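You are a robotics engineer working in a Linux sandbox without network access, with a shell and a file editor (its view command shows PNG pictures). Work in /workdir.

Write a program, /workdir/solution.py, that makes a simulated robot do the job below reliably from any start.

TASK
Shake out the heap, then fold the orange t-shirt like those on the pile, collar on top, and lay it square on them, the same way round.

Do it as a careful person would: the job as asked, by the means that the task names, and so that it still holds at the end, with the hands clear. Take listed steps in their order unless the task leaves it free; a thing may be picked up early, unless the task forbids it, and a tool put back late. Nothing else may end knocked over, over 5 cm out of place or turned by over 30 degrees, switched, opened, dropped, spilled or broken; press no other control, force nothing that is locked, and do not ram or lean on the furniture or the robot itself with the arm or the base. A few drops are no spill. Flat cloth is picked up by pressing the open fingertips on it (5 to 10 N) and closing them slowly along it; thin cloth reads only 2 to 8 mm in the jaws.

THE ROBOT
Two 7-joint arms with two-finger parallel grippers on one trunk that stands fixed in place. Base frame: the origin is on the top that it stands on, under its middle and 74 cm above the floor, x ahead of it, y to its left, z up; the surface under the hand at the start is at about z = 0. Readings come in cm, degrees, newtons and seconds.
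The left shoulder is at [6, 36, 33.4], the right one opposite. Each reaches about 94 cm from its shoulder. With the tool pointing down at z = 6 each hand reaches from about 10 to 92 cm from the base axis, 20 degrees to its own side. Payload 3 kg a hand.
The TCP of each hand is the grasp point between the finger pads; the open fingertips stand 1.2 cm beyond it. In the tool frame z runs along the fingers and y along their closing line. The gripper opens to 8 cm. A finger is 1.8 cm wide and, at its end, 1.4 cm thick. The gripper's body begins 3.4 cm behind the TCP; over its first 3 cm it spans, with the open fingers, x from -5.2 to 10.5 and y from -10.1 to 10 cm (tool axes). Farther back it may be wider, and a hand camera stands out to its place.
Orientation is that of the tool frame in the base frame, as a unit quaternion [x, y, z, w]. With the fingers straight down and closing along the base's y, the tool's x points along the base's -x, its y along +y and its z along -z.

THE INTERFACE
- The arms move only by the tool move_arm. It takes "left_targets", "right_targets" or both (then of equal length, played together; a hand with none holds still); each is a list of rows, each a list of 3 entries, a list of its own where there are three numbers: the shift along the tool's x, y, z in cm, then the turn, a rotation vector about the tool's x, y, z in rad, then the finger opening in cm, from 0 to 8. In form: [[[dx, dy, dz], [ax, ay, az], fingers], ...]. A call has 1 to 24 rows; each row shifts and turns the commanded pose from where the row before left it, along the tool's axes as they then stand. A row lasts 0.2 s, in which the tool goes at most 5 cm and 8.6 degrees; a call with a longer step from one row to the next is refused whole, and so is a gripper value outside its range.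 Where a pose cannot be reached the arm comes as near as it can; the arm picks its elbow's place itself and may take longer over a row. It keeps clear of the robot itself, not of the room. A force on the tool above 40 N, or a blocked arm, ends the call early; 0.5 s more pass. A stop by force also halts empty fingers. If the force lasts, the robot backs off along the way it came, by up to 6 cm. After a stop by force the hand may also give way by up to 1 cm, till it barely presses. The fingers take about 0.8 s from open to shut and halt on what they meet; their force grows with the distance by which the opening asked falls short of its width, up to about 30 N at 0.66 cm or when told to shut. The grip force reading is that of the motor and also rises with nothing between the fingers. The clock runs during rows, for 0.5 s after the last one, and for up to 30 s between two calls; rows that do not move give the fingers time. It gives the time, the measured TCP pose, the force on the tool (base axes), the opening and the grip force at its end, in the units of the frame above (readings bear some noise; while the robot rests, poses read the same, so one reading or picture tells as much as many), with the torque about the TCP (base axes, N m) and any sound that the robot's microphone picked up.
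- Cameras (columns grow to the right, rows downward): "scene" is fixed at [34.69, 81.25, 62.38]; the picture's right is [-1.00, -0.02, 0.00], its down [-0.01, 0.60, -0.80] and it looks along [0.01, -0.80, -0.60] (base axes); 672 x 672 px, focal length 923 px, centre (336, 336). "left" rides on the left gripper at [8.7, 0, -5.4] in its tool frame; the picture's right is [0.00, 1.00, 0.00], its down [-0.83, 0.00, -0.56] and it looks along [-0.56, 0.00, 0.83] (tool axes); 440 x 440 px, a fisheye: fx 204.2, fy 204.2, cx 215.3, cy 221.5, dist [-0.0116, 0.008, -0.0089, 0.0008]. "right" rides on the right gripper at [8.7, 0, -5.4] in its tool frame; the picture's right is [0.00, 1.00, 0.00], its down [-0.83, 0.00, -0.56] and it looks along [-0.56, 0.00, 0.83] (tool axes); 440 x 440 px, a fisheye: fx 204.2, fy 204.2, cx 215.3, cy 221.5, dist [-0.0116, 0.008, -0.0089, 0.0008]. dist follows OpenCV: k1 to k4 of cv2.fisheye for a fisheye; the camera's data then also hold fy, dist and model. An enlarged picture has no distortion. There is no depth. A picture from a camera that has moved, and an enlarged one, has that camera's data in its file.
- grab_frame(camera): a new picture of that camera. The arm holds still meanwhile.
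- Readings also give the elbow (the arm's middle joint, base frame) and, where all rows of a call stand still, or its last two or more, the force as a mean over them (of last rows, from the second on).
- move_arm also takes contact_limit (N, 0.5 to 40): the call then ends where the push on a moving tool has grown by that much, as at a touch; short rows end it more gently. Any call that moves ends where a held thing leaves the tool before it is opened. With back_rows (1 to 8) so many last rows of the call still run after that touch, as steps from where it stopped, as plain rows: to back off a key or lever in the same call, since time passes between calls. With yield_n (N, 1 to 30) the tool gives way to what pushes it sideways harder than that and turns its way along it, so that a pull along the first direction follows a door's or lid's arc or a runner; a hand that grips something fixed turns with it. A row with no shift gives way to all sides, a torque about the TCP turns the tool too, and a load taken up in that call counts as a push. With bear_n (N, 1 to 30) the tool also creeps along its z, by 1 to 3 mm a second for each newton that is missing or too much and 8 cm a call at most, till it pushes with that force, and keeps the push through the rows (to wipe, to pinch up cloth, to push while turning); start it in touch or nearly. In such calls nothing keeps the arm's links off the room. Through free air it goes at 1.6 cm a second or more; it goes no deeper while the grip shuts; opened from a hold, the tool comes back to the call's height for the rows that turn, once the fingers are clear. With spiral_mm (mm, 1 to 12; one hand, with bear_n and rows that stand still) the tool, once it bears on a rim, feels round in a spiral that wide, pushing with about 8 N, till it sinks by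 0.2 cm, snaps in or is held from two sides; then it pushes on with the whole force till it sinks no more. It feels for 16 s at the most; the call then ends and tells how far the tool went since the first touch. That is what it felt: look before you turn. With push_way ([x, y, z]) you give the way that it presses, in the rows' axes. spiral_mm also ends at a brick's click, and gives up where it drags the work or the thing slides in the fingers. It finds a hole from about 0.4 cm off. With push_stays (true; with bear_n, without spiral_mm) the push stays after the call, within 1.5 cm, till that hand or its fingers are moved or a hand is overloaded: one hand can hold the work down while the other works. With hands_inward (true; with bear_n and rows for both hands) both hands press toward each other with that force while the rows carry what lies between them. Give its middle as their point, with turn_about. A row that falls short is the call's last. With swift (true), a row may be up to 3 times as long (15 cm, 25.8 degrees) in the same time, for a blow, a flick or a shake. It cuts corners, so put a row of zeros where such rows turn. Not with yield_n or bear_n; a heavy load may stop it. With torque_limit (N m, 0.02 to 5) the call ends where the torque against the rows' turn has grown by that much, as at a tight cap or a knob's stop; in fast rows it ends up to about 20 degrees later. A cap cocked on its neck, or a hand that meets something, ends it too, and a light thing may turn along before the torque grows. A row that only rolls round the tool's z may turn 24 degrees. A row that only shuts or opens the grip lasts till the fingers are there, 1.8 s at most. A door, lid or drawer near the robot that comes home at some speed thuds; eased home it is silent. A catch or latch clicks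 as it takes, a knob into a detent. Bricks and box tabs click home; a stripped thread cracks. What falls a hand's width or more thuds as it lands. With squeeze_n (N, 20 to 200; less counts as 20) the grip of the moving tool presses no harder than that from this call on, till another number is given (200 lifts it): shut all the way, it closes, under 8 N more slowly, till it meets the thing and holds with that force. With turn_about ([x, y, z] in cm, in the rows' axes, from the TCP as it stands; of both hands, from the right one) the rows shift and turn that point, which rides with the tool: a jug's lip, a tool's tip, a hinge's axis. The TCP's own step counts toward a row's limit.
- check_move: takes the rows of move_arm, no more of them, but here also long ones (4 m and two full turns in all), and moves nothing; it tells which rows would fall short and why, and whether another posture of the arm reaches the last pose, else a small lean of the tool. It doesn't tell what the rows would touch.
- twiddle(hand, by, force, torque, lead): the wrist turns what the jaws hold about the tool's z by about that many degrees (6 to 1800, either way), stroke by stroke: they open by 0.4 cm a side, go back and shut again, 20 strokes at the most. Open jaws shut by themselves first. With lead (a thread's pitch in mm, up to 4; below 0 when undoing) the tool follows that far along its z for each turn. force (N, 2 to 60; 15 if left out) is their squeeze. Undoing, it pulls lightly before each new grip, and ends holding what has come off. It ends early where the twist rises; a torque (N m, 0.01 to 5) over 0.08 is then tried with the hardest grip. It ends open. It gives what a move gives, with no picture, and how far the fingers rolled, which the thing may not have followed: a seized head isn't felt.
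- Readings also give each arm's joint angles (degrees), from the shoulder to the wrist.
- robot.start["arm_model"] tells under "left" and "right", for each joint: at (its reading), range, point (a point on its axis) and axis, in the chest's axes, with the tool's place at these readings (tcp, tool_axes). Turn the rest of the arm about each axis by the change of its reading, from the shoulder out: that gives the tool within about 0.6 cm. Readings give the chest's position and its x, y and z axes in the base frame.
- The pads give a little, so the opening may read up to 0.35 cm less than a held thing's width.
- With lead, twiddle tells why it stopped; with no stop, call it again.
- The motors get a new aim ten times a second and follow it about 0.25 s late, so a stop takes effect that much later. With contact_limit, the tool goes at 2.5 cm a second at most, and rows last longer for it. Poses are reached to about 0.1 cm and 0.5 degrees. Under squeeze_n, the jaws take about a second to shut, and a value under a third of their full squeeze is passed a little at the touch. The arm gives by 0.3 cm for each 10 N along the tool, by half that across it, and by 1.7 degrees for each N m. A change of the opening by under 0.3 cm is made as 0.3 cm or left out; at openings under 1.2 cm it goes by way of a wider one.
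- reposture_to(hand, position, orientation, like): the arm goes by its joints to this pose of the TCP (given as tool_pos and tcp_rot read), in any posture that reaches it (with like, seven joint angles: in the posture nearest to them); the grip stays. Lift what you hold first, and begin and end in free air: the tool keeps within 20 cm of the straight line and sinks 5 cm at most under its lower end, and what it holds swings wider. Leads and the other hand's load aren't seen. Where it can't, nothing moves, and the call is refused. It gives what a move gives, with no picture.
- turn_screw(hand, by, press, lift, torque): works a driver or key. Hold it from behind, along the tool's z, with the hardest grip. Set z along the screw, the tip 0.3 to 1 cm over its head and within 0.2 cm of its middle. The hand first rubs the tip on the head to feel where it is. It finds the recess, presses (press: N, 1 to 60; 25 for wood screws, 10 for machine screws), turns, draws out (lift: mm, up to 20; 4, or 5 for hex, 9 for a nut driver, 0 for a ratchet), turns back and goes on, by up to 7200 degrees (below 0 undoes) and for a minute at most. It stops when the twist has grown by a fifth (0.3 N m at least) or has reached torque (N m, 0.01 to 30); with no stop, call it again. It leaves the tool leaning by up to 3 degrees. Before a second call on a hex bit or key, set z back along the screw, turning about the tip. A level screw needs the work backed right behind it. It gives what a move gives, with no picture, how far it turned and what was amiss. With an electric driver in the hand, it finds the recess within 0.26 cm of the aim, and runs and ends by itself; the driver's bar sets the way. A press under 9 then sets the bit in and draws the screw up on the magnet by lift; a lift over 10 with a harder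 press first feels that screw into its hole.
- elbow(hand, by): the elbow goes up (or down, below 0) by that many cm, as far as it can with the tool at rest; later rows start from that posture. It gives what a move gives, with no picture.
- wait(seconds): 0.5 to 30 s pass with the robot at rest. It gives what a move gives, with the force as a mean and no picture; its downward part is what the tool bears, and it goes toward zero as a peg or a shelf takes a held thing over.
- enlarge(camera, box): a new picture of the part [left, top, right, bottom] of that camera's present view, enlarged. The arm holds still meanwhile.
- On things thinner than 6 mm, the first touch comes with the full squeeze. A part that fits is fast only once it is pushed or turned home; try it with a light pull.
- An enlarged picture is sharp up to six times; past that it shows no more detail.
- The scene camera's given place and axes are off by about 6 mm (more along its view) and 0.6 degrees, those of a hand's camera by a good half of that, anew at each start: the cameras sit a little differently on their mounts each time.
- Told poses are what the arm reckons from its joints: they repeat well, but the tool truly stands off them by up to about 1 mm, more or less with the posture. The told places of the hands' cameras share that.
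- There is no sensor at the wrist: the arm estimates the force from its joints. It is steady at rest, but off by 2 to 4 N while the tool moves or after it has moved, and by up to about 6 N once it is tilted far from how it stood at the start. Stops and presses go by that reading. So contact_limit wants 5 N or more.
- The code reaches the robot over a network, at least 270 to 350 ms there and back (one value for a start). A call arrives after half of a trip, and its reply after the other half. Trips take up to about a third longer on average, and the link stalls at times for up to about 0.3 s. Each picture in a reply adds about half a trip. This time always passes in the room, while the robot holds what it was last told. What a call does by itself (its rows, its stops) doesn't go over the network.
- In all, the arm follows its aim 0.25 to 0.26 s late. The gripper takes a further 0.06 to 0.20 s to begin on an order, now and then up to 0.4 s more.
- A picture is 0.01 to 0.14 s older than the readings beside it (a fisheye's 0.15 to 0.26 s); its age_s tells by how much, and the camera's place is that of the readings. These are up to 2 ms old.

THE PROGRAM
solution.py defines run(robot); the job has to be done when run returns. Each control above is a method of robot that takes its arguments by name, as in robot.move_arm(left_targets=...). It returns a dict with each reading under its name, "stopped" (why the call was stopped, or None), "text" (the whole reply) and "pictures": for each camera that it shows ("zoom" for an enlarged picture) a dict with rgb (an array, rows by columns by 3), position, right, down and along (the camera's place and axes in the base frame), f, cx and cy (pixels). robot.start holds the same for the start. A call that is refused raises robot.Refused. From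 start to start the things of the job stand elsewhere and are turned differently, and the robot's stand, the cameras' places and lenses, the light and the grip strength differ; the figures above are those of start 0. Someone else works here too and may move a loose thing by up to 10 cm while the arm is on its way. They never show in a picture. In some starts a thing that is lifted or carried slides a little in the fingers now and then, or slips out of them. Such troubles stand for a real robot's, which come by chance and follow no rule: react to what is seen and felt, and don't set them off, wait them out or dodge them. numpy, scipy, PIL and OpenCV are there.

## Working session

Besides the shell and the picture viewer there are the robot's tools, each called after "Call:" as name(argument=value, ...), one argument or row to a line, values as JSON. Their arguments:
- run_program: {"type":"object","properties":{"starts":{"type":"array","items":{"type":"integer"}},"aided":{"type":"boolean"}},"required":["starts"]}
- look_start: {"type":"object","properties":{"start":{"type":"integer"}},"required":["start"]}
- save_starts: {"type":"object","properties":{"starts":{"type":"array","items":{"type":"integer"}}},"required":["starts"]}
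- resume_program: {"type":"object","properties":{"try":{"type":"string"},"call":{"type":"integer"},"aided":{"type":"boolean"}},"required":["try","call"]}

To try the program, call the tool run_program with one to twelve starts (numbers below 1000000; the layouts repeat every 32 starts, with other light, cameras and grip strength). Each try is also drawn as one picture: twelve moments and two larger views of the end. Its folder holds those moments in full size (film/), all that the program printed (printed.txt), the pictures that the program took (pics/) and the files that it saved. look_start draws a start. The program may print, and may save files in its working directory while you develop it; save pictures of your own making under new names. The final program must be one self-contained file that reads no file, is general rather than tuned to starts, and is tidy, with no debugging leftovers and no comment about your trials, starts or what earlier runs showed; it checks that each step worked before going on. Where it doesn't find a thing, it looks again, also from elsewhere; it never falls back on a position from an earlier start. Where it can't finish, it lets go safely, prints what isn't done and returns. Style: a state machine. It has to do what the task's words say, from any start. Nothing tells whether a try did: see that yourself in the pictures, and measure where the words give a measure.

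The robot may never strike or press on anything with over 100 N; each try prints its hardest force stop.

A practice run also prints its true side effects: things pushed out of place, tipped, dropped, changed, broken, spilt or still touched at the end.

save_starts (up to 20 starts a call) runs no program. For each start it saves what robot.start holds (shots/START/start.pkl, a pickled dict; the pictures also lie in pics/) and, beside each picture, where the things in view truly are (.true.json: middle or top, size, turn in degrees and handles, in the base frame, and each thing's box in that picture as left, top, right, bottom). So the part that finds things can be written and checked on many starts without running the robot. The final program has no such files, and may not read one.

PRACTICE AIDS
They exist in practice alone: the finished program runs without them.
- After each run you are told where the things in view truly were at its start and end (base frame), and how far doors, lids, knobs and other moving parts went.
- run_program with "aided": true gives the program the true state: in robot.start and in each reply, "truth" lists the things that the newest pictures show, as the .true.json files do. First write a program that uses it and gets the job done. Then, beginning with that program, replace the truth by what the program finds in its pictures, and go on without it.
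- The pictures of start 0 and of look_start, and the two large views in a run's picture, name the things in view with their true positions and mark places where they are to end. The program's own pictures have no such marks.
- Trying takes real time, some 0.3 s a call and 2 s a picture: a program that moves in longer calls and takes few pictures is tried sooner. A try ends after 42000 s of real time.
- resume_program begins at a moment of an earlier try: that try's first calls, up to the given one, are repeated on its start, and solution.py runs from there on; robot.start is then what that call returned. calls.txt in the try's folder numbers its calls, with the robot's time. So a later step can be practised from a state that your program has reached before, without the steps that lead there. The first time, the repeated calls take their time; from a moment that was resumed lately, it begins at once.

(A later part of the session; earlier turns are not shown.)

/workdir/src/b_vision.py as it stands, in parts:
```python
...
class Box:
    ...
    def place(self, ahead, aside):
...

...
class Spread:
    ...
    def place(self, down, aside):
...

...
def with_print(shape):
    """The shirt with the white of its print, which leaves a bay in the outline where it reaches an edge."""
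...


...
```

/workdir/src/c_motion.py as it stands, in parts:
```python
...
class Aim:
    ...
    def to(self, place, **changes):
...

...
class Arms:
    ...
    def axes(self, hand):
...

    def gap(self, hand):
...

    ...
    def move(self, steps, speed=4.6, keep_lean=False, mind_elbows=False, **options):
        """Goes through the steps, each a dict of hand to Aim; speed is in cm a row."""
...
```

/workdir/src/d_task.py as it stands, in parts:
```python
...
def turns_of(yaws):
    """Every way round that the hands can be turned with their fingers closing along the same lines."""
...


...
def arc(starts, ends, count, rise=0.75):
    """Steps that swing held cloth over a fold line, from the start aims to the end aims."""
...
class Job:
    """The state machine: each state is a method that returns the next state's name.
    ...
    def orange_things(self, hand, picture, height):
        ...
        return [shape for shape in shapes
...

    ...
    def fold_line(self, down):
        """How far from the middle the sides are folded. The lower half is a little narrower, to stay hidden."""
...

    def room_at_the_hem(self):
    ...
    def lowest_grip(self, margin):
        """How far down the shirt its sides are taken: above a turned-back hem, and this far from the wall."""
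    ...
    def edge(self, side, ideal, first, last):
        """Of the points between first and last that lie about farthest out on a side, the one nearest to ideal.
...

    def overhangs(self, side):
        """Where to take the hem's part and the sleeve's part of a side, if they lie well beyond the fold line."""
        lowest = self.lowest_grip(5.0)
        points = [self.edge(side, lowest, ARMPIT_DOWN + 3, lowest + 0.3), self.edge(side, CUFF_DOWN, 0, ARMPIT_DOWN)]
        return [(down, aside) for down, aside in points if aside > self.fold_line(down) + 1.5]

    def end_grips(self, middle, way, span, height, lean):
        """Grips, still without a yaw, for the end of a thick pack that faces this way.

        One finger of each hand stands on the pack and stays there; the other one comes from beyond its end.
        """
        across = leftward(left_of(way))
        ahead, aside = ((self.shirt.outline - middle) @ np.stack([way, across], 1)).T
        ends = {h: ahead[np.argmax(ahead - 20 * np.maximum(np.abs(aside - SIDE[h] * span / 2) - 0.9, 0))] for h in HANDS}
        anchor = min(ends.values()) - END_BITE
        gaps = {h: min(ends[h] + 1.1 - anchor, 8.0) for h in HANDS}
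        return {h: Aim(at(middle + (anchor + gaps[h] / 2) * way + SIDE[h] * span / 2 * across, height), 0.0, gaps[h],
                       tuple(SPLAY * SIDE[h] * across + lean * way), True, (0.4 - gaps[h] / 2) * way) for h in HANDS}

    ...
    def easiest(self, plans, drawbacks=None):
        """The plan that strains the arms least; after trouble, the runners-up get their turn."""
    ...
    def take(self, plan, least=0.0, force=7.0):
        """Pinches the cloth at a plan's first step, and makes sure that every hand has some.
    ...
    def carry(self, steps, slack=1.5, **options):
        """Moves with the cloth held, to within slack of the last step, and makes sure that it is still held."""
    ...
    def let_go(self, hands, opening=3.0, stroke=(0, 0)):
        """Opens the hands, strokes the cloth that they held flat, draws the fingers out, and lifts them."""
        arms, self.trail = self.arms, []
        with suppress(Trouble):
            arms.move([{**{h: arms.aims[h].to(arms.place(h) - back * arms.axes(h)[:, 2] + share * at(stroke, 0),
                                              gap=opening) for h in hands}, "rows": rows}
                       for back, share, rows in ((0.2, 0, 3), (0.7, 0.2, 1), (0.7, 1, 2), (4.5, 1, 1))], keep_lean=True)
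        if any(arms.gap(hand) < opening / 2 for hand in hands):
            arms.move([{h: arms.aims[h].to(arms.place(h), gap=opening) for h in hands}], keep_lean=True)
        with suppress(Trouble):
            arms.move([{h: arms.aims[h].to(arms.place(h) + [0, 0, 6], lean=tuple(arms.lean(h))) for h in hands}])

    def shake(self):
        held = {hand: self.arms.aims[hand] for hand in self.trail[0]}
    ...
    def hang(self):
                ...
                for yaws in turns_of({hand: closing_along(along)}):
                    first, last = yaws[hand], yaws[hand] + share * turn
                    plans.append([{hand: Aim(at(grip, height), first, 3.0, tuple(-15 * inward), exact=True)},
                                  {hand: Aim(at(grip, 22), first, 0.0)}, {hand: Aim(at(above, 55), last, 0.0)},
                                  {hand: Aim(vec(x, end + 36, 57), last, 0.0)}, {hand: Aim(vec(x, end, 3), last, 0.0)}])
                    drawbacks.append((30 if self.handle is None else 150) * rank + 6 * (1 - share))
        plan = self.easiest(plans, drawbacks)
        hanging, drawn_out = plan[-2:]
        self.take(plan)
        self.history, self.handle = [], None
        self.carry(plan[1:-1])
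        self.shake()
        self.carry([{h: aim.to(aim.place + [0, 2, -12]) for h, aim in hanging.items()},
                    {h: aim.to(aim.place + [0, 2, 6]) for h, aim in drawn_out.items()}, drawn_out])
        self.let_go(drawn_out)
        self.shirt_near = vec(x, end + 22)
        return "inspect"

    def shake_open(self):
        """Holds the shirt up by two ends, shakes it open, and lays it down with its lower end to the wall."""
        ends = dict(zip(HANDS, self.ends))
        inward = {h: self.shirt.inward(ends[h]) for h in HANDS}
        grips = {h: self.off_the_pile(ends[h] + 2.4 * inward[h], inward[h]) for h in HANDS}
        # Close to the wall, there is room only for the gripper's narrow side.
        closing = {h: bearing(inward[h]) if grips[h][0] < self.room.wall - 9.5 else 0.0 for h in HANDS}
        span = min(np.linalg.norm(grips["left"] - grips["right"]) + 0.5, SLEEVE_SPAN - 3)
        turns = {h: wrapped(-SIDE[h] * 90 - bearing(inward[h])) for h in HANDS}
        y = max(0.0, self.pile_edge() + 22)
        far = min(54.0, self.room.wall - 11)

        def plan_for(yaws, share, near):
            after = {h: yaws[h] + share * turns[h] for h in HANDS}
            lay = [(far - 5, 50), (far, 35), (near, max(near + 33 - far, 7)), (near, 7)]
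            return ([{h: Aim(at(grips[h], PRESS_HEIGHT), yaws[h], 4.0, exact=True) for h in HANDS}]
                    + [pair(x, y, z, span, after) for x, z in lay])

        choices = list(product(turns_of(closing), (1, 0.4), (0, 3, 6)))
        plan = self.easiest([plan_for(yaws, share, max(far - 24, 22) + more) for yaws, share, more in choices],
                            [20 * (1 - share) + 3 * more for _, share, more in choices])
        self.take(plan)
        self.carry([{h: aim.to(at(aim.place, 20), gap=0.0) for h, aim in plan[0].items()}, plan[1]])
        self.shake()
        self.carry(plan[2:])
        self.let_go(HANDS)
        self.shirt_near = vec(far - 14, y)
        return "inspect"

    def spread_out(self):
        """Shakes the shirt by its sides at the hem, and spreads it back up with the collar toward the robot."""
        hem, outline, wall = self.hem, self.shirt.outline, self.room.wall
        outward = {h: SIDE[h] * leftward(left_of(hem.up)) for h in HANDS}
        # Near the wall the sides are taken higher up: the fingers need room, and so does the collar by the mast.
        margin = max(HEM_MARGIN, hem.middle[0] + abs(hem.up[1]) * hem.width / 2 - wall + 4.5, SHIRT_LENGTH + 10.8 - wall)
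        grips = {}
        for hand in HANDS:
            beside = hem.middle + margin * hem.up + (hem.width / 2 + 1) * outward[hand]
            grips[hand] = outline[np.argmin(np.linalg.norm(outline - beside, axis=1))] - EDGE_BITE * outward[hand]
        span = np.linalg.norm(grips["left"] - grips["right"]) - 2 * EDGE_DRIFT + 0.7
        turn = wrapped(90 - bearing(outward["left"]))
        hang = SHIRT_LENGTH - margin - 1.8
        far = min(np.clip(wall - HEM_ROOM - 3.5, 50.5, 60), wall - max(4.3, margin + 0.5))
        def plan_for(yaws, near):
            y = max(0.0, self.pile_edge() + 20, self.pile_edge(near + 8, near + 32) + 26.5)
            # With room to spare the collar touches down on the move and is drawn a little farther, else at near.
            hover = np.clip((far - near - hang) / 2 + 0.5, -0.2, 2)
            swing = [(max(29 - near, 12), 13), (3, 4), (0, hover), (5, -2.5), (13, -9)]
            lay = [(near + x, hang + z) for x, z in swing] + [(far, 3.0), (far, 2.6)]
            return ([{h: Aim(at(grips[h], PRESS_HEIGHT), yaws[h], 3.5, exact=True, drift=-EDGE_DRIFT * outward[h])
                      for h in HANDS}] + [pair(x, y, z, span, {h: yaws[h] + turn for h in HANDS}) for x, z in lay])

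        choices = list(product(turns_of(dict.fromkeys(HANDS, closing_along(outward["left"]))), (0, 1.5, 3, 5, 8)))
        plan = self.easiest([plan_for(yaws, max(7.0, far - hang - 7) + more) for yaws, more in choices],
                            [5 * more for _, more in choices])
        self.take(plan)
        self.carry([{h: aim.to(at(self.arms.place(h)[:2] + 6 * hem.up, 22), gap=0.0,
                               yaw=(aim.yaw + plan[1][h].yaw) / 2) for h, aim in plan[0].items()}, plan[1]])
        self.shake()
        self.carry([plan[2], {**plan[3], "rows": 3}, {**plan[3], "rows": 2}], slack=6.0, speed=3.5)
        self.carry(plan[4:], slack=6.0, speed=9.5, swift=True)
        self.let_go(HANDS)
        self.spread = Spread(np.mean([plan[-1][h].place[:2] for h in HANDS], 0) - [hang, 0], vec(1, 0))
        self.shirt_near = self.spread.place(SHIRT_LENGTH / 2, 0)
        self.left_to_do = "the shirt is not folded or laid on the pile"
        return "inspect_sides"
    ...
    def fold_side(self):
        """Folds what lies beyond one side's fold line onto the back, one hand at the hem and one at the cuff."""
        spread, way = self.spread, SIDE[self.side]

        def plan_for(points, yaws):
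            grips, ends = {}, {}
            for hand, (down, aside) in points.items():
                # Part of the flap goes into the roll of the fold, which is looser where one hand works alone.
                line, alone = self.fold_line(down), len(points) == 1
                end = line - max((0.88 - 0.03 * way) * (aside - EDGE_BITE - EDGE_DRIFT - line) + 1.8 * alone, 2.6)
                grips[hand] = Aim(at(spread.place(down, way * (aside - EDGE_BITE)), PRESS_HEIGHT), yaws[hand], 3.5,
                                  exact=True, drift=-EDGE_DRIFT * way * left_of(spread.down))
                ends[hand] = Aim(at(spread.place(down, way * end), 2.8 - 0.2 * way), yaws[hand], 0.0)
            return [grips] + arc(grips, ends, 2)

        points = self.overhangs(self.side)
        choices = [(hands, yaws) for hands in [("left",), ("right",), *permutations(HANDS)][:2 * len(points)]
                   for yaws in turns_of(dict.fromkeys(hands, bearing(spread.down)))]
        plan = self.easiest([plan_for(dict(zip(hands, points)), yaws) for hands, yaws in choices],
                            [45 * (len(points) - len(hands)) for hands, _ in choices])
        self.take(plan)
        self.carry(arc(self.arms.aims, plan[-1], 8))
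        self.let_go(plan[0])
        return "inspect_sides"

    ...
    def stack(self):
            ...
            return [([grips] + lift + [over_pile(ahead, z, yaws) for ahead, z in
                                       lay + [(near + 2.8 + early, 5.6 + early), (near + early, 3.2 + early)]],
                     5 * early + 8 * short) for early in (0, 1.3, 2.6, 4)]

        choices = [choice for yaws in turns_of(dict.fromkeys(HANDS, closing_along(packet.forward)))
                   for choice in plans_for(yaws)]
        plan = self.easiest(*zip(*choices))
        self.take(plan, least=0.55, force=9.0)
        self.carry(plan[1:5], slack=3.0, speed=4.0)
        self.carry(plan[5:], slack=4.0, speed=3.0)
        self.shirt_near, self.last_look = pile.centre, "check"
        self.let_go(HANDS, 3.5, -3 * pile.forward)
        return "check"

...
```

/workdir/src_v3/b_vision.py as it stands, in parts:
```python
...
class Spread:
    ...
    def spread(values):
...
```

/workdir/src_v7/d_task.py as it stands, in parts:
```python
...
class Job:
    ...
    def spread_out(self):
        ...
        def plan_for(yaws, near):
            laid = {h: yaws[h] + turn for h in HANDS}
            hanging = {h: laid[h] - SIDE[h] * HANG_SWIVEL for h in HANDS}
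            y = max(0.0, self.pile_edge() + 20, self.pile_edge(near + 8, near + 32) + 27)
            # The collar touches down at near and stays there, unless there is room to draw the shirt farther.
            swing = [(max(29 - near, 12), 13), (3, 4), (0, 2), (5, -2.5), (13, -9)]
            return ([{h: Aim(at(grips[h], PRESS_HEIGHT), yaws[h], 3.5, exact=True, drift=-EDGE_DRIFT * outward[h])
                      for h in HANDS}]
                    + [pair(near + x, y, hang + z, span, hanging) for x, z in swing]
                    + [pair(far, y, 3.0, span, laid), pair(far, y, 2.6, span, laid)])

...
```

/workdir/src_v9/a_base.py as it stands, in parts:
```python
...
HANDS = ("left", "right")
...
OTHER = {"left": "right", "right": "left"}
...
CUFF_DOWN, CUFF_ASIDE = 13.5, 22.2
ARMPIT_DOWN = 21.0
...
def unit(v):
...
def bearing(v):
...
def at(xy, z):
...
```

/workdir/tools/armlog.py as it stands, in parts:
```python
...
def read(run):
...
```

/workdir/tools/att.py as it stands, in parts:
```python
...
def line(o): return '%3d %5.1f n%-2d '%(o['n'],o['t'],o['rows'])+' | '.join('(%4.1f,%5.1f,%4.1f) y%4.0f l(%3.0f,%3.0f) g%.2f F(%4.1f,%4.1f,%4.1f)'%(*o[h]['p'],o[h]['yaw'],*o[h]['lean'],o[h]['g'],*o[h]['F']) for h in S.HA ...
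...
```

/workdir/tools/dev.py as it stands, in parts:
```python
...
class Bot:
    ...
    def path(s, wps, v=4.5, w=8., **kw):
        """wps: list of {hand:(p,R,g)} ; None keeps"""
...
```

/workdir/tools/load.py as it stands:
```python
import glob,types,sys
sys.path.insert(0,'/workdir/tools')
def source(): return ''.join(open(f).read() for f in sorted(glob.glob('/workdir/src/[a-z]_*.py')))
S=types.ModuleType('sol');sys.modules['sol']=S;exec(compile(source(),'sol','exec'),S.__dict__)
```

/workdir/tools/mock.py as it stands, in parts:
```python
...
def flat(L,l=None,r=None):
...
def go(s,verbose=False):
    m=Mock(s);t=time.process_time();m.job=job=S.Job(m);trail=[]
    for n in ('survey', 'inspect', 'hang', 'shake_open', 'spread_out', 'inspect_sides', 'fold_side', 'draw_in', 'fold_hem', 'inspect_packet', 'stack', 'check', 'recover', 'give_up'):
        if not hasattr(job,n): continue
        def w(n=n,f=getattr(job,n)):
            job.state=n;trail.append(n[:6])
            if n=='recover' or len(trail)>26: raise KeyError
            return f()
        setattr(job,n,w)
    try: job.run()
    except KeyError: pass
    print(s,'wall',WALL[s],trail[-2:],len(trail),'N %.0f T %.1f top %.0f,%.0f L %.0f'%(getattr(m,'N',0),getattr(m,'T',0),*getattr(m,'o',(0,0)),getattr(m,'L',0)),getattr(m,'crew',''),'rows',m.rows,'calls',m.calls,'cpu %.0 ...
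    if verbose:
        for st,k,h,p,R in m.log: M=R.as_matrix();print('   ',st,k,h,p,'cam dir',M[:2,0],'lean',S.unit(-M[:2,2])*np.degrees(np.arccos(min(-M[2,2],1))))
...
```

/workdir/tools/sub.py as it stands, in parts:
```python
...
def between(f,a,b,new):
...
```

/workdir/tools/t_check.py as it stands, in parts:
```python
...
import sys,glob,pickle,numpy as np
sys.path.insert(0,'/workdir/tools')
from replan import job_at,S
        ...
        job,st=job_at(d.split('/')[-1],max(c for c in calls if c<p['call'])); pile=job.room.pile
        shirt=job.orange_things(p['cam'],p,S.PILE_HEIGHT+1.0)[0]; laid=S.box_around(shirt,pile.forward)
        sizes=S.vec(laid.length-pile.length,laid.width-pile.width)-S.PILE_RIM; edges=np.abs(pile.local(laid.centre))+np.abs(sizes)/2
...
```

```bash
cd /workdir; python3 /tmp/opt.py 2>&1 | cut -c1-170 | head -70; grep -h " spread_out " runs/030_start523/log.txt | cut -c1-200
```

```text
030_start523 50.66666666666685
lay 4.3 l c8 lean[-20. -20.] bend21 room0.7 r c8 lean[-20.  15.] bend16 room0.7 apart 0.9
lay 5.5 l c2 lean[-15. -20.] bend23 room1.4 r c3 lean[-15.  10.] bend12 room1.5 apart 1.8
lay 6.5 l c1 lean[ -5. -15.] bend22 room1.7 r c2 lean[-5. 10.] bend16 room1.7 apart 2.0
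lay 7.5 l c1 lean[  0. -15.] bend26 room2.0 r c1 lean[ 0. 10.] bend20 room2.0 apart 2.0
side 1 near right m 5 cuff 14 l c14 lean[-15.  -5.] bend4 room1.0 r c3 lean[-5.  0.] bend22 room0.9 apart 1.3
side 1 near right m 5 cuff 10 l c15 lean[-10.   0.] bend1 room0.5 r c7 lean[5. 5.] bend32 room0.8 apart 0.8
side 1 near right m 6 cuff 14 l c7 lean[-5. -5.] bend10 room1.2 r c6 lean[-5.  0.] bend22 room0.9 apart 1.4
side 1 near right m 6 cuff 10 l c7 lean[-5. -5.] bend10 room1.2 r c11 lean[5. 5.] bend32 room0.8 apart 1.2
side 1 near right m 7 cuff 14 l c3 lean[0. 0.] bend10 room1.5 r c10 lean[-10.   0.] bend22 room0.5 apart 2.1
side 1 near right m 7 cuff 10 l c5 lean[ 0. -5.] bend15 room1.5 r c19 lean[ 5. 10.] bend39 room1.6 apart 1.7
side 1 near right m 8 cuff 14 l c5 lean[0. 0.] bend9 room2.5 r c10 lean[-10.   0.] bend22 room0.5 apart 1.2
side 1 near right m 8 cuff 10 l c4 lean[0. 0.] bend9 room2.5 r c20 lean[ 0. 10.] bend38 room0.5 apart 1.3
side 1 near left m 7 cuff 14 l c22 lean[25.  0.] bend22 room0.5 r c84 lean[-20. -20.] bend-11 room3.4 apart 1.2
side 1 near left m 7 cuff 10 l c28 lean[25.  0.] bend20 room0.4 r c15 lean[-15.  -5.] bend14 room3.0 apart 0.5
side -1 near right m 7 cuff 14 l c0 lean[0. 0.] bend31 room1.5 r c92 lean[-5. 25.] bend23 room0.6 apart 1.9
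side -1 near right m 7 cuff 10 l c0 lean[0. 0.] bend31 room1.5 r c97 lean[ 5. 25.] bend25 room0.4 apart 1.9
side -1 near left m 5 cuff 14 l c0 lean[0. 0.] bend24 room1.6 r c25 lean[-20.   5.] bend-1 room1.4 apart 2.3
side -1 near left m 5 cuff 10 l c1 lean[10.  0.] bend28 room1.4 r c25 lean[-20.   5.] bend-1 room1.4 apart 2.2
side -1 near left m 6 cuff 14 l c3 lean[-5.  0.] bend22 room0.9 r c12 lean[0. 5.] bend15 room0.5 apart 2.3
side -1 near left m 6 cuff 10 l c7 lean[ 5. -5.] bend32 room0.8 r c13 lean[0. 5.] bend15 room0.5 apart 2.3
side -1 near left m 7 cuff 14 l c3 lean[-5.  0.] bend22 room0.9 r c20 lean[ 0. 10.] bend20 room1.5 apart 2.0
side -1 near left m 7 cuff 10 l c7 lean[ 5. -5.] bend32 room0.8 r c22 lean[ 0. 10.] bend20 room1.5 apart 2.3
side -1 near left m 8 cuff 14 l c3 lean[-5.  0.] bend22 room0.9 r c18 lean[ 5. 10.] bend24 room0.7 apart 2.5
side -1 near left m 8 cuff 10 l c7 lean[ 5. -5.] bend32 room0.8 r c19 lean[ 5. 10.] bend24 room0.7 apart 2.6
030_start521 54.50000000000021
lay 4.3 l c6 lean[-25. -15.] bend16 room1.2 r c6 lean[-25.  15.] bend16 room1.2 apart 1.4
lay 5.5 l c2 lean[-15. -20.] bend24 room1.4 r c3 lean[-15.  10.] bend13 room1.5 apart 1.8
lay 6.5 l c1 lean[ -5. -15.] bend24 room1.7 r c1 lean[-5. 10.] bend19 room1.7 apart 2.0
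lay 7.5 l c1 lean[  0. -10.] bend23 room2.0 r c1 lean[ 0. 10.] bend23 room2.0 apart 2.5
side 1 near right m 5 cuff 14 l c12 lean[-15.  -5.] bend8 room1.0 r c3 lean[-10.   0.] bend22 room2.6 apart 1.2
side 1 near right m 5 cuff 10 l c12 lean[-15.  -5.] bend8 room1.0 r c6 lean[-5.  5.] bend30 room0.9 apart 2.1
side 1 near right m 6 cuff 14 l c5 lean[-5.  0.] bend8 room1.2 r c2 lean[-10.   0.] bend22 room2.6 apart 2.6
side 1 near right m 6 cuff 10 l c5 lean[-5.  0.] bend8 room1.2 r c1 lean[0. 0.] bend24 room1.3 apart 2.6
side 1 near right m 7 cuff 14 l c2 lean[0. 0.] bend13 room1.5 r c2 lean[-10.   0.] bend22 room2.6 apart 2.8
side 1 near right m 7 cuff 10 l c2 lean[0. 0.] bend13 room1.5 r c1 lean[0. 0.] bend24 room1.3 apart 2.7
side 1 near right m 8 cuff 14 l c2 lean[0. 0.] bend13 room2.5 r c2 lean[-10.   0.] bend22 room2.6 apart 1.8
side 1 near right m 8 cuff 10 l c2 lean[0. 0.] bend13 room2.5 r c1 lean[0. 0.] bend24 room1.3 apart 1.7
side 1 near left m 7 cuff 14 l c13 lean[20.  0.] bend19 room0.9 r c23 lean[-15. -10.] bend9 room3.0 apart 0.9
side 1 near left m 7 cuff 10 l c23 lean[30.  0.] bend28 room1.3 r c23 lean[-15. -10.] bend9 room3.0 apart 0.9
side -1 near right m 7 cuff 14 l c2 lean[0. 0.] bend34 room1.5 r c27 lean[ 10. -10.] bend3 room1.5 apart 1.0
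side -1 near right m 7 cuff 10 l c0 lean[0. 0.] bend34 room1.5 r c68 lean[ 5. 20.] bend20 room0.4 apart 2.4
side -1 near left m 5 cuff 14 l c0 lean[0. 0.] bend25 room3.8 r c20 lean[-20.   5.] bend1 room1.4 apart 1.8
side -1 near left m 5 cuff 10 l c1 lean[0. 0.] bend24 room1.3 r c16 lean[-15.   0.] bend-2 room1.0 apart 2.6
side -1 near left m 6 cuff 14 l c0 lean[-5.  0.] bend23 room3.1 r c11 lean[0. 5.] bend18 room0.5 apart 2.8
side -1 near left m 6 cuff 10 l c1 lean[0. 0.] bend24 room1.3 r c8 lean[-5.  0.] bend8 room1.2 apart 2.6
side -1 near left m 7 cuff 14 l c0 lean[-5.  0.] bend23 room3.1 r c20 lean[ 0. 10.] bend22 room1.5 apart 2.3
side -1 near left m 7 cuff 10 l c0 lean[5. 0.] bend26 room2.3 r c4 lean[0. 5.] bend18 room1.5 apart 1.6
side -1 near left m 8 cuff 14 l c0 lean[-5.  0.] bend23 room3.1 r c6 lean[5. 0.] bend20 room0.7 apart 1.5
side -1 near left m 8 cuff 10 l c0 lean[5. 0.] bend26 room2.3 r c6 lean[5. 0.] bend20 room0.7 apart 1.4
36 spread_out elbow t=79.7 n=0 L(34.1,-0.0,37.9) g7.97 F(-1.3,-0.8,0.5) J(26,-14,21,125,13,76,42) R(36.1,-28.9,37.9) g8.01 F(0.4,-0.1,-0.7) J(-6,-36,14,142,9,88,3)  
37 spread_out move_arm t=82.3 n=8 L(35.3,18.2,13.0) g3.47 F(2.0,0.2,2.1) J(19,-8,13,164,10,29,26) R(36.4,-11.3,13.1) g3.5 F(0.1,-0.2,1.0) J(-3,-2,42,155,8,30,30)  
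38 spread_out reposture_to t=84.6 n=0 L(35.3,18.2,13.1) g3.47 F(1.8,0.8,0.8) J(18,-9,14,164,9,29,26) R(36.4,-11.3,13.1) g3.5 F(0.0,-0.3,0.6) J(15,-2,24,155,7,30,30)  
39 spread_out move_arm t=86.5 n=5 L(35.6,18.1,2.5) g3.47 F(-0.7,-1.2,2.1) J(19,16,11,158,8,15,24) R(36.7,-11.3,2.4) g3.5 F(-0.2,0.0,-0.1) J(17,21,18,150,-3,19,35)  
40 spread_out move_arm t=88.8 n=7 L(35.5,18.1,1.6) g3.47 F(-0.4,0.8,2.5) J(19,18,11,157,8,14,24) R(36.6,-11.2,1.5) g3.5 F(0.1,-0.3,6.8) J(17,23,18,150,-4,17,35)  
41 spread_out move_arm t=91.2 n=8 L(35.4,16.5,1.6) g0.34 F(-0.7,-0.3,3.3) J(22,18,10,156,7,14,27) R(36.4,-9.7,1.6) g0.37 F(1.1,-1.4,3.5) J(19,23,17,148,-4,18,36)  
42 spread_out move_arm t=94.9 n=13 L(29.1,13.7,51.1) g0.34 F(0.0,-1.9,-0.9) J(33,-42,7,130,5,92,38) R(29.0,-13.3,51.0) g0.36 F(-0.3,-0.1,0.1) J(22,-43,14,130,10,92,33)  
43 spread_out move_arm t=97.4 n=8 L(29.0,13.4,51.1) g0.34 F(0.8,-0.1,2.7) J(32,-42,8,130,5,92,38) R(29.0,-13.5,51.1) g0.36 F(-0.4,0.2,-0.7) J(22,-43,15,130,10,93,33)  
44 spread_out move_arm t=100.7 n=12 L(7.0,13.5,39.2) g0.34 F(-0.4,-0.3,2.6) J(46,-69,21,156,28,97,54) R(7.0,-13.5,39.2) g0.36 F(0.2,0.3,-0.6) J(37,-72,25,156,31,101,48)  
45 spread_out move_arm t=104.0 n=8 L(46.4,13.5,2.5) g0.32 F(0.0,-0.7,1.6) J(17,26,15,137,-76,35,101) R(46.3,-13.5,2.5) g0.36 F(-1.8,-0.3,1.1) J(1,29,28,138,-85,35,105)  
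46 spread_out move_arm t=106.6 n=7 L(44.9,12.6,6.4) g3.03 F(-0.3,15.4,1.8) J(16,19,18,141,-70,34,97) R(44.8,-12.9,6.5) g2.96 F(-0.6,-15.1,1.6) J(-1,20,32,143,-78,32,100)  
47 spread_out move_arm t=108.1 n=3 L(44.9,11.8,12.6) g3.03 F(0.8,1.9,-1.3) J(14,8,21,144,-56,34,84) R(44.8,-12.2,12.6) g2.96 F(-1.2,-0.5,1.2) J(-19,9,47,149,-38,20,63)  
54 spread_out move_arm t=120.2 n=9 L(45.8,14.7,12.8) g3.5 F(2.7,0.4,1.9) J(27,6,3,148,-57,28,81) R(46.1,-15.4,13.0) g3.54 F(-1.5,1.8,1.3) J(-21,9,50,148,-74,33,94)  
55 spread_out move_arm t=122.3 n=6 L(45.2,14.6,2.8) g3.5 F(0.8,-1.4,-0.7) J(25,24,-2,142,-76,10,97) R(45.5,-15.2,2.7) g3.54 F(-1.6,-0.4,1.1) J(-21,32,41,141,-91,29,102)  
56 spread_out move_arm t=124.5 n=7 L(45.5,14.7,1.8) g3.49 F(0.5,-1.2,4.7) J(25,26,-3,140,-79,9,100) R(45.7,-15.2,2.0) g3.54 F(-0.7,-0.2,1.2) J(-20,34,41,140,-92,29,102)  
57 spread_out move_arm t=127.0 n=8 L(45.6,13.1,1.8) g0.24 F(-0.3,-1.9,2.6) J(26,26,-1,139,-75,11,98) R(45.9,-13.6,1.8) g0.24 F(-1.1,-1.7,0.4) J(-18,35,41,138,-91,30,102)  
58 spread_out move_arm t=131.4 n=15 L(29.1,13.9,50.2) g0.24 F(-0.9,-1.6,-1.4) J(14,-46,19,131,14,93,28) R(28.9,-13.9,50.1) g0.24 F(-0.8,-0.5,0.2) J(-91,51,153,131,-21,96,69)  
59 spread_out move_arm t=133.9 n=8 L(29.0,13.8,50.2) g0.24 F(0.3,-0.6,0.1) J(14,-46,19,131,14,93,28) R(29.0,-13.7,50.2) g0.24 F(-0.4,0.0,-0.4) J(-91,50,153,130,-21,96,69)  
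60 spread_out move_arm t=137.2 n=12 L(7.0,13.8,38.7) g0.24 F(0.0,-1.2,2.8) J(30,-72,30,154,32,106,44) R(7.1,-13.8,38.7) g0.24 F(0.3,-0.3,0.9) J(-71,65,159,157,-8,90,100)  
61 spread_out move_arm t=140.8 n=8 L(46.2,13.7,2.5) g0.24 F(-0.2,-0.5,-1.4) J(-88,-42,133,144,11,8,41) R(46.0,-13.8,2.4) g0.24 F(-2.1,-0.2,0.5) J(-94,-38,137,146,8,2,41)  
62 spread_out move_arm t=143.3 n=7 L(44.7,12.6,6.5) g3.03 F(0.3,10.6,0.4) J(-78,-36,124,148,10,13,42) R(44.5,-13.1,6.5) g3.04 F(-1.4,-9.4,1.6) J(-83,-32,127,150,7,7,41)  
63 spread_out move_arm t=144.9 n=4 L(44.7,12.1,12.5) g3.03 F(0.7,-1.4,-1.0) J(-64,-29,108,150,7,18,40) R(44.5,-12.5,12.5) g3.04 F(-0.3,0.9,-1.0) J(-92,-10,127,148,1,25,35)  
```

```bash
cd /workdir; cat > /tmp/touch.py <<'E'
import sys,glob,re,numpy as np
for run in sys.argv[1:]:
  for d in sorted(glob.glob(f'/workdir/runs/{run}_start*')):
    for l in open(d+'/log.txt'):
        F=[np.array([float(x) for x in a.split(',')]) for a in re.findall(r'F\(([^)]*)\)',l)]
        P=[np.array([float(x) for x in a.split(',')]) for a in re.findall(r'[LR]\(([^)]*)\)',l)]
        if len(F)!=2: continue
        if any(np.linalg.norm(f)>(8 if p[2]>4.5 and p[2]>4.5+4*(p[1]<-22) else 22) for f,p in zip(F,P)): print(d[-7:],re.sub(r' J\([^)]*\)','',l.strip())[:190])
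E
python3 /tmp/touch.py 030 | head -70
```

```text
tart518 120 stack move_arm t=288.6 n=7 L(23.9,-41.5,8.6) g7.08 F(3.0,3.6,8.9) R(26.0,-54.5,5.8) g5.83 F(0.3,-3.5,10.4)
tart521 46 spread_out move_arm t=103.8 n=7 L(48.7,12.5,6.5) g3.0 F(1.8,14.7,-1.1) R(48.8,-12.6,6.6) g3.0 F(-2.6,-13.5,3.1)
tart523 46 spread_out move_arm t=106.6 n=7 L(44.9,12.6,6.4) g3.03 F(-0.3,15.4,1.8) R(44.8,-12.9,6.5) g2.96 F(-0.6,-15.1,1.6)
tart523 62 spread_out move_arm t=143.3 n=7 L(44.7,12.6,6.5) g3.03 F(0.3,10.6,0.4) R(44.5,-13.1,6.5) g3.04 F(-1.4,-9.4,1.6)
```

```bash
cd /workdir; cat > /tmp/e2.py <<'E'
import sys; sys.path.insert(0,'/workdir/tools'); from sub import *
between(D,'''        arms, self.trail = self.arms, []
        with suppress(Trouble):
            arms.move([{**{h: arms.aims[h].to(arms.place(h) - back''','''        if any(arms.gap(hand) < opening / 2''','''        arms, self.trail = self.arms, []
        ways_out = {}
        for hand in hands:
            # Back along the fingers, but no nearer to the other hand.
            back, inward = -arms.axes(hand)[:, 2], at(unit((arms.place(OTHER[hand]) - arms.place(hand))[:2]), 0)
            ways_out[hand] = back - max(back @ inward, 0) * inward
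        with suppress(Trouble):
            arms.move([{**{h: arms.aims[h].to(arms.place(h) + out * ways_out[h] + share * at(stroke, 0), gap=opening)
                           for h in hands}, "rows": rows}
                       for out, share, rows in ((0.2, 0, 3), (0.7, 0.2, 1), (0.7, 1, 2), (4.5, 1, 1))], keep_lean=True)
''')
between(D,'''            # With room to spare the collar touches''','''            lay = [(near + x, hang + z)''','''            swing = [(max(29 - near, 12), 13), (3, 4), (0, 2), (5, -2.5), (13, -9)]
''')
sub(D,'''        """Shakes the shirt by its sides at the hem, and spreads it back up with the collar toward the robot."""''',
'''        """Shakes the shirt by its sides at the hem, and spreads it back up with the collar toward the robot.

        The collar touches down near the robot, and is drawn along a little so that it lies flat.
        """''')
sub(D,'SHIRT_LENGTH + 10.8 - wall','SHIRT_LENGTH + 11.5 - wall')
sub(D,'self.carry(plan[1:-1])','self.carry(plan[1:-1], mind_elbows=True)')
sub(D,'''for h, aim in plan[0].items()}, plan[1]])
        self.shake()
        self.carry(plan[2:])''','''for h, aim in plan[0].items()}, plan[1]],
                   mind_elbows=True)
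        self.shake()
        self.carry(plan[2:])''')
sub(D,'''yaw=(aim.yaw + plan[1][h].yaw) / 2) for h, aim in plan[0].items()}, plan[1]])''','''yaw=(aim.yaw + plan[1][h].yaw) / 2) for h, aim in plan[0].items()}, plan[1]],
                   mind_elbows=True)''')
sub(D,'self.carry(plan[1:5], slack=3.0, speed=4.0)','self.carry(plan[1:5], slack=3.0, speed=4.0, mind_elbows=True)')
between(D,'''    def overhangs(self, side):''','''    def end_grips''','''    def overhangs(self, side, margin=5.0, cuff=CUFF_DOWN):
        """Where to take the hem's part and the sleeve's part of a side, if they lie well beyond the fold line."""
        lowest = self.lowest_grip(margin)
        points = [self.edge(side, lowest, ARMPIT_DOWN + 3, lowest + 0.3), self.edge(side, cuff, 0, ARMPIT_DOWN)]
        return [(down, aside) for down, aside in points if aside > self.fold_line(down) + 1.5]

''')
between(D,'''        points = self.overhangs(self.side)
''','''        self.take(plan)
        self.carry(arc(self.arms.aims, plan[-1], 8))''','''        # Where the hem lies close to the wall, the hands may take the side higher up.
        higher = [(6, CUFF_DOWN), (7, CUFF_DOWN), (7, 10), (8, 10)] if self.room_at_the_hem() < 5 else []
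        parts = len(self.overhangs(self.side))
        plans, drawbacks = [], []
        for rank, (margin, cuff) in enumerate([(5, CUFF_DOWN)] + higher):
            points = self.overhangs(self.side, margin, cuff)
            for hands in [("left",), ("right",), *permutations(HANDS)][:2 * len(points)]:
                for yaws in turns_of(dict.fromkeys(hands, bearing(spread.down))):
                    plans.append(plan_for(dict(zip(hands, points)), yaws))
                    drawbacks.append(45 * (parts - len(hands)) + 2 * rank)
        plan = self.easiest(plans, drawbacks)
''')
E
python3 /tmp/e2.py; awk 'length>120{print FILENAME": "FNR": "length}' src/*.py
python3 - <<'E'
import re
f='/workdir/tools/mock.py'; s=open(f).read()
s=s.replace("m.job=job=S.Job(m);trail=[]","m.job=job=S.Job(m);trail=[];job.arms.twist=lambda h:0")
open(f,'w').write(s)
f='/workdir/tools/t_check.py'; s=open(f).read()
s=s.replace("shirt=job.orange_things(p['cam'],p,S.PILE_HEIGHT+1.0)[0];","shirt=S.with_print(job.orange_things(p['cam'],p,S.PILE_HEIGHT+1.0)[0]);")
open(f,'w').write(s)
E
python3 tools/t_check.py 030 | cut -c1-220
```

```text
src/c_motion.py: 185: 121
src/c_motion.py: 201: 121
src/d_task.py: 203: 121
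src/d_task.py: 397: 121
src/d_task.py: 637: 121
tart512 95 LW 22.5 18.1 sizes [ 0.  -0.2] off [-0.4  0.9] edges [0.4 1. ] teal 0.0 excess 0.8 turn -0.2 sun [ 1.1 -0.5] collar -1.1 top 8.2
tart513 101 LW 21.0 16.3 sizes [-0.8 -1.4] off [-2.2  0.2] edges [2.6 0.9] teal 2.3 excess 0.9 turn -6.1 sun [0.4 0.5] collar False top 8.1
tart513 116 LW 20.6 17.5 sizes [-1.2 -0.3] off [ 2.5 -0.1] edges [3.1 0.3] teal 2.7 excess 0.7 turn -0.4 sun [-0.7  0.7] collar -0.5 top 8.6
tart514 115 LW 23.0 18.1 sizes [ 0.8 -0. ] off [0.6 0.6] edges [1.  0.6] teal 0.0 excess 0.5 turn -3.3 sun [0.6 1.3] collar 1.2 top 8.0
tart515 98 LW 22.2 17.6 sizes [ 0.3 -0.2] off [ 0.3 -0.6] edges [0.5 0.7] teal 0.0 excess 0.8 turn 1.6 sun [ 0.5 -0.1] collar False top 8.6
tart516 100 LW 20.8 17.7 sizes [-1.2 -0.3] off [-2.1  0.2] edges [2.7 0.4] teal 2.1 excess 0.6 turn -3.0 sun [0.5 0. ] collar -0.8 top 8.2
tart516 116 LW 21.4 17.8 sizes [-0.6 -0.2] off [ 2.  -0.2] edges [2.3 0.3] teal 1.9 excess 0.5 turn -3.9 sun [-0.4  0.4] collar False top 7.9
tart517 98 LW 21.9 18.8 sizes [-0.3  0.6] off [-0.9 -0.2] edges [1.  0.5] teal 0.0 excess 1.2 turn -4.0 sun [ 0.4 -0.9] collar -2.1 top 8.0
tart518 103 LW 21.0 17.4 sizes [-1.  -0.7] off [-2.8  0.4] edges [3.3 0.7] teal 2.9 excess 0.8 turn 1.2 sun [-0.4  0.8] collar 0.8 top 8.1
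tart518 116 LW 21.0 17.3 sizes [-0.9 -0.8] off [-2.9  0.5] edges [3.4 0.9] teal 2.8 excess 0.8 turn 1.4 sun [-0.6  0.6] collar False top 8.2
tart518 129 LW 21.0 17.2 sizes [-1.  -0.9] off [-3.1  0.4] edges [3.6 0.8] teal 3.0 excess 0.7 turn 1.8 sun [-1.1  0.6] collar 0.4 top 8.4
tart519 99 LW 21.9 17.3 sizes [-0.5 -1. ] off [ 0.6 -0.3] edges [0.8 0.8] teal 0.0 excess 0.6 turn 2.3 sun [1.1 0.3] collar False top 8.8
tart520 98 LW 21.8 17.3 sizes [-0.2 -0.7] off [-1.8 -0.5] edges [1.9 0.9] teal 1.6 excess 1.1 turn 3.0 sun [-0.  -0.2] collar 0.5 top 8.0
tart521 158 LW 21.9 18.2 sizes [0.1 0.3] off [-1.1  1.3] edges [1.2 1.4] teal 0.0 excess 0.4 turn 8.7 sun [0.1 1.4] collar 1.7 top 9.0
tart522 117 LW 21.7 16.9 sizes [-0.1 -0.9] off [-0.8  1.5] edges [0.9 1.9] teal 1.8 excess 0.5 turn 2.3 sun [0.5 1.1] collar False top 8.2
```

```bash
cd /workdir; ls runs/030_start513 | head -30; head -c 900 runs/030_start513/calls.txt; ls runs/030_start513/pics | head; for p in "c_motion.py 185" "c_motion.py 201" "d_task.py 203" "d_task.py 397" "d_task.py 637"; do set -- $p; sed -n "$2p" src/$1; done
```

```text
calls.txt
film
film.png
log.txt
notes.txt
pics
pics.pkl
printed.txt
solution.py
state0.pkl
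state10.pkl
state101.pkl
state110.pkl
state116.pkl
state127.pkl
state20.pkl
state24.pkl
state33.pkl
state38.pkl
state48.pkl
state52.pkl
state6.pkl
state60.pkl
state63.pkl
state70.pkl
state74.pkl
state82.pkl
state88.pkl
state96.pkl
1 1.3 s move_arm
2 4.8 s move_arm
3 6.2 s elbow
4 6.6 s grab_frame
5 7.0 s grab_frame
6 7.6 s grab_frame
7 9.0 s elbow
8 11.5 s move_arm
9 11.8 s grab_frame
10 12.4 s enlarge
11 16.7 s move_arm
12 18.1 s elbow
13 20.8 s move_arm
14 23.0 s move_arm
15 25.7 s move_arm
16 30.0 s move_arm
17 32.4 s move_arm
18 36.7 s move_arm
19 38.9 s move_arm
20 40.2 s move_arm
21 41.9 s reposture_to
22 45.6 s move_arm
23 45.9 s grab_frame
24 46.5 s enlarge
25 52.4 s move_arm
26 54.4 s move_arm
27 56.6 s move_arm
28 58.4 s move_arm
29 62.5 s move_arm
30 65.0 s move_arm
31 68.6 s move_arm
32 71.2 s move_arm
33 72.5 s move_arm
34 76.9 s move_arm
35 77.2 s grab_frame
36 79.8 s move_arm
37 80.1 s grab_frame
38 80.7 s enlarge
39 85.2 s move_arm
40 88.0 s move_arm
41 90.3 s move_arm
42 92.8 s move_arm
43 96.7 s move_arm
44 99.1 s move_arm
45 102.4 s move_arm
46 105.9 s move_arm
47 108.9 s move_arm
48 110.2 s mov000_left.json
000_left.png
000_right.json
000_right.png
000_scene.json
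000_scene.png
005_left.json
005_left.png
006_right.json
006_right.png
        room = np.minimum((self.clearance(balls) - BALL_RADII).min(1), 4 * (height - 1.2) if aim.exact else height - 0.4)
                + (not aim.exact) * over(-bend, -10, 2.5) + over(np.abs(twist + 45), 130, 8.0) + over(-apart, -1.6, 6.0))
        ends = {h: ahead[np.argmax(ahead - 20 * np.maximum(np.abs(aside - SIDE[h] * span / 2) - 0.9, 0))] for h in HANDS}
        margin = max(HEM_MARGIN, hem.middle[0] + abs(hem.up[1]) * hem.width / 2 - wall + 4.5, SHIRT_LENGTH + 11.5 - wall)
                self.arms.move([{h: self.arms.aims[h].to(self.arms.place(h) + [0, 0, 1]) for h in busy}], keep_lean=True)
```

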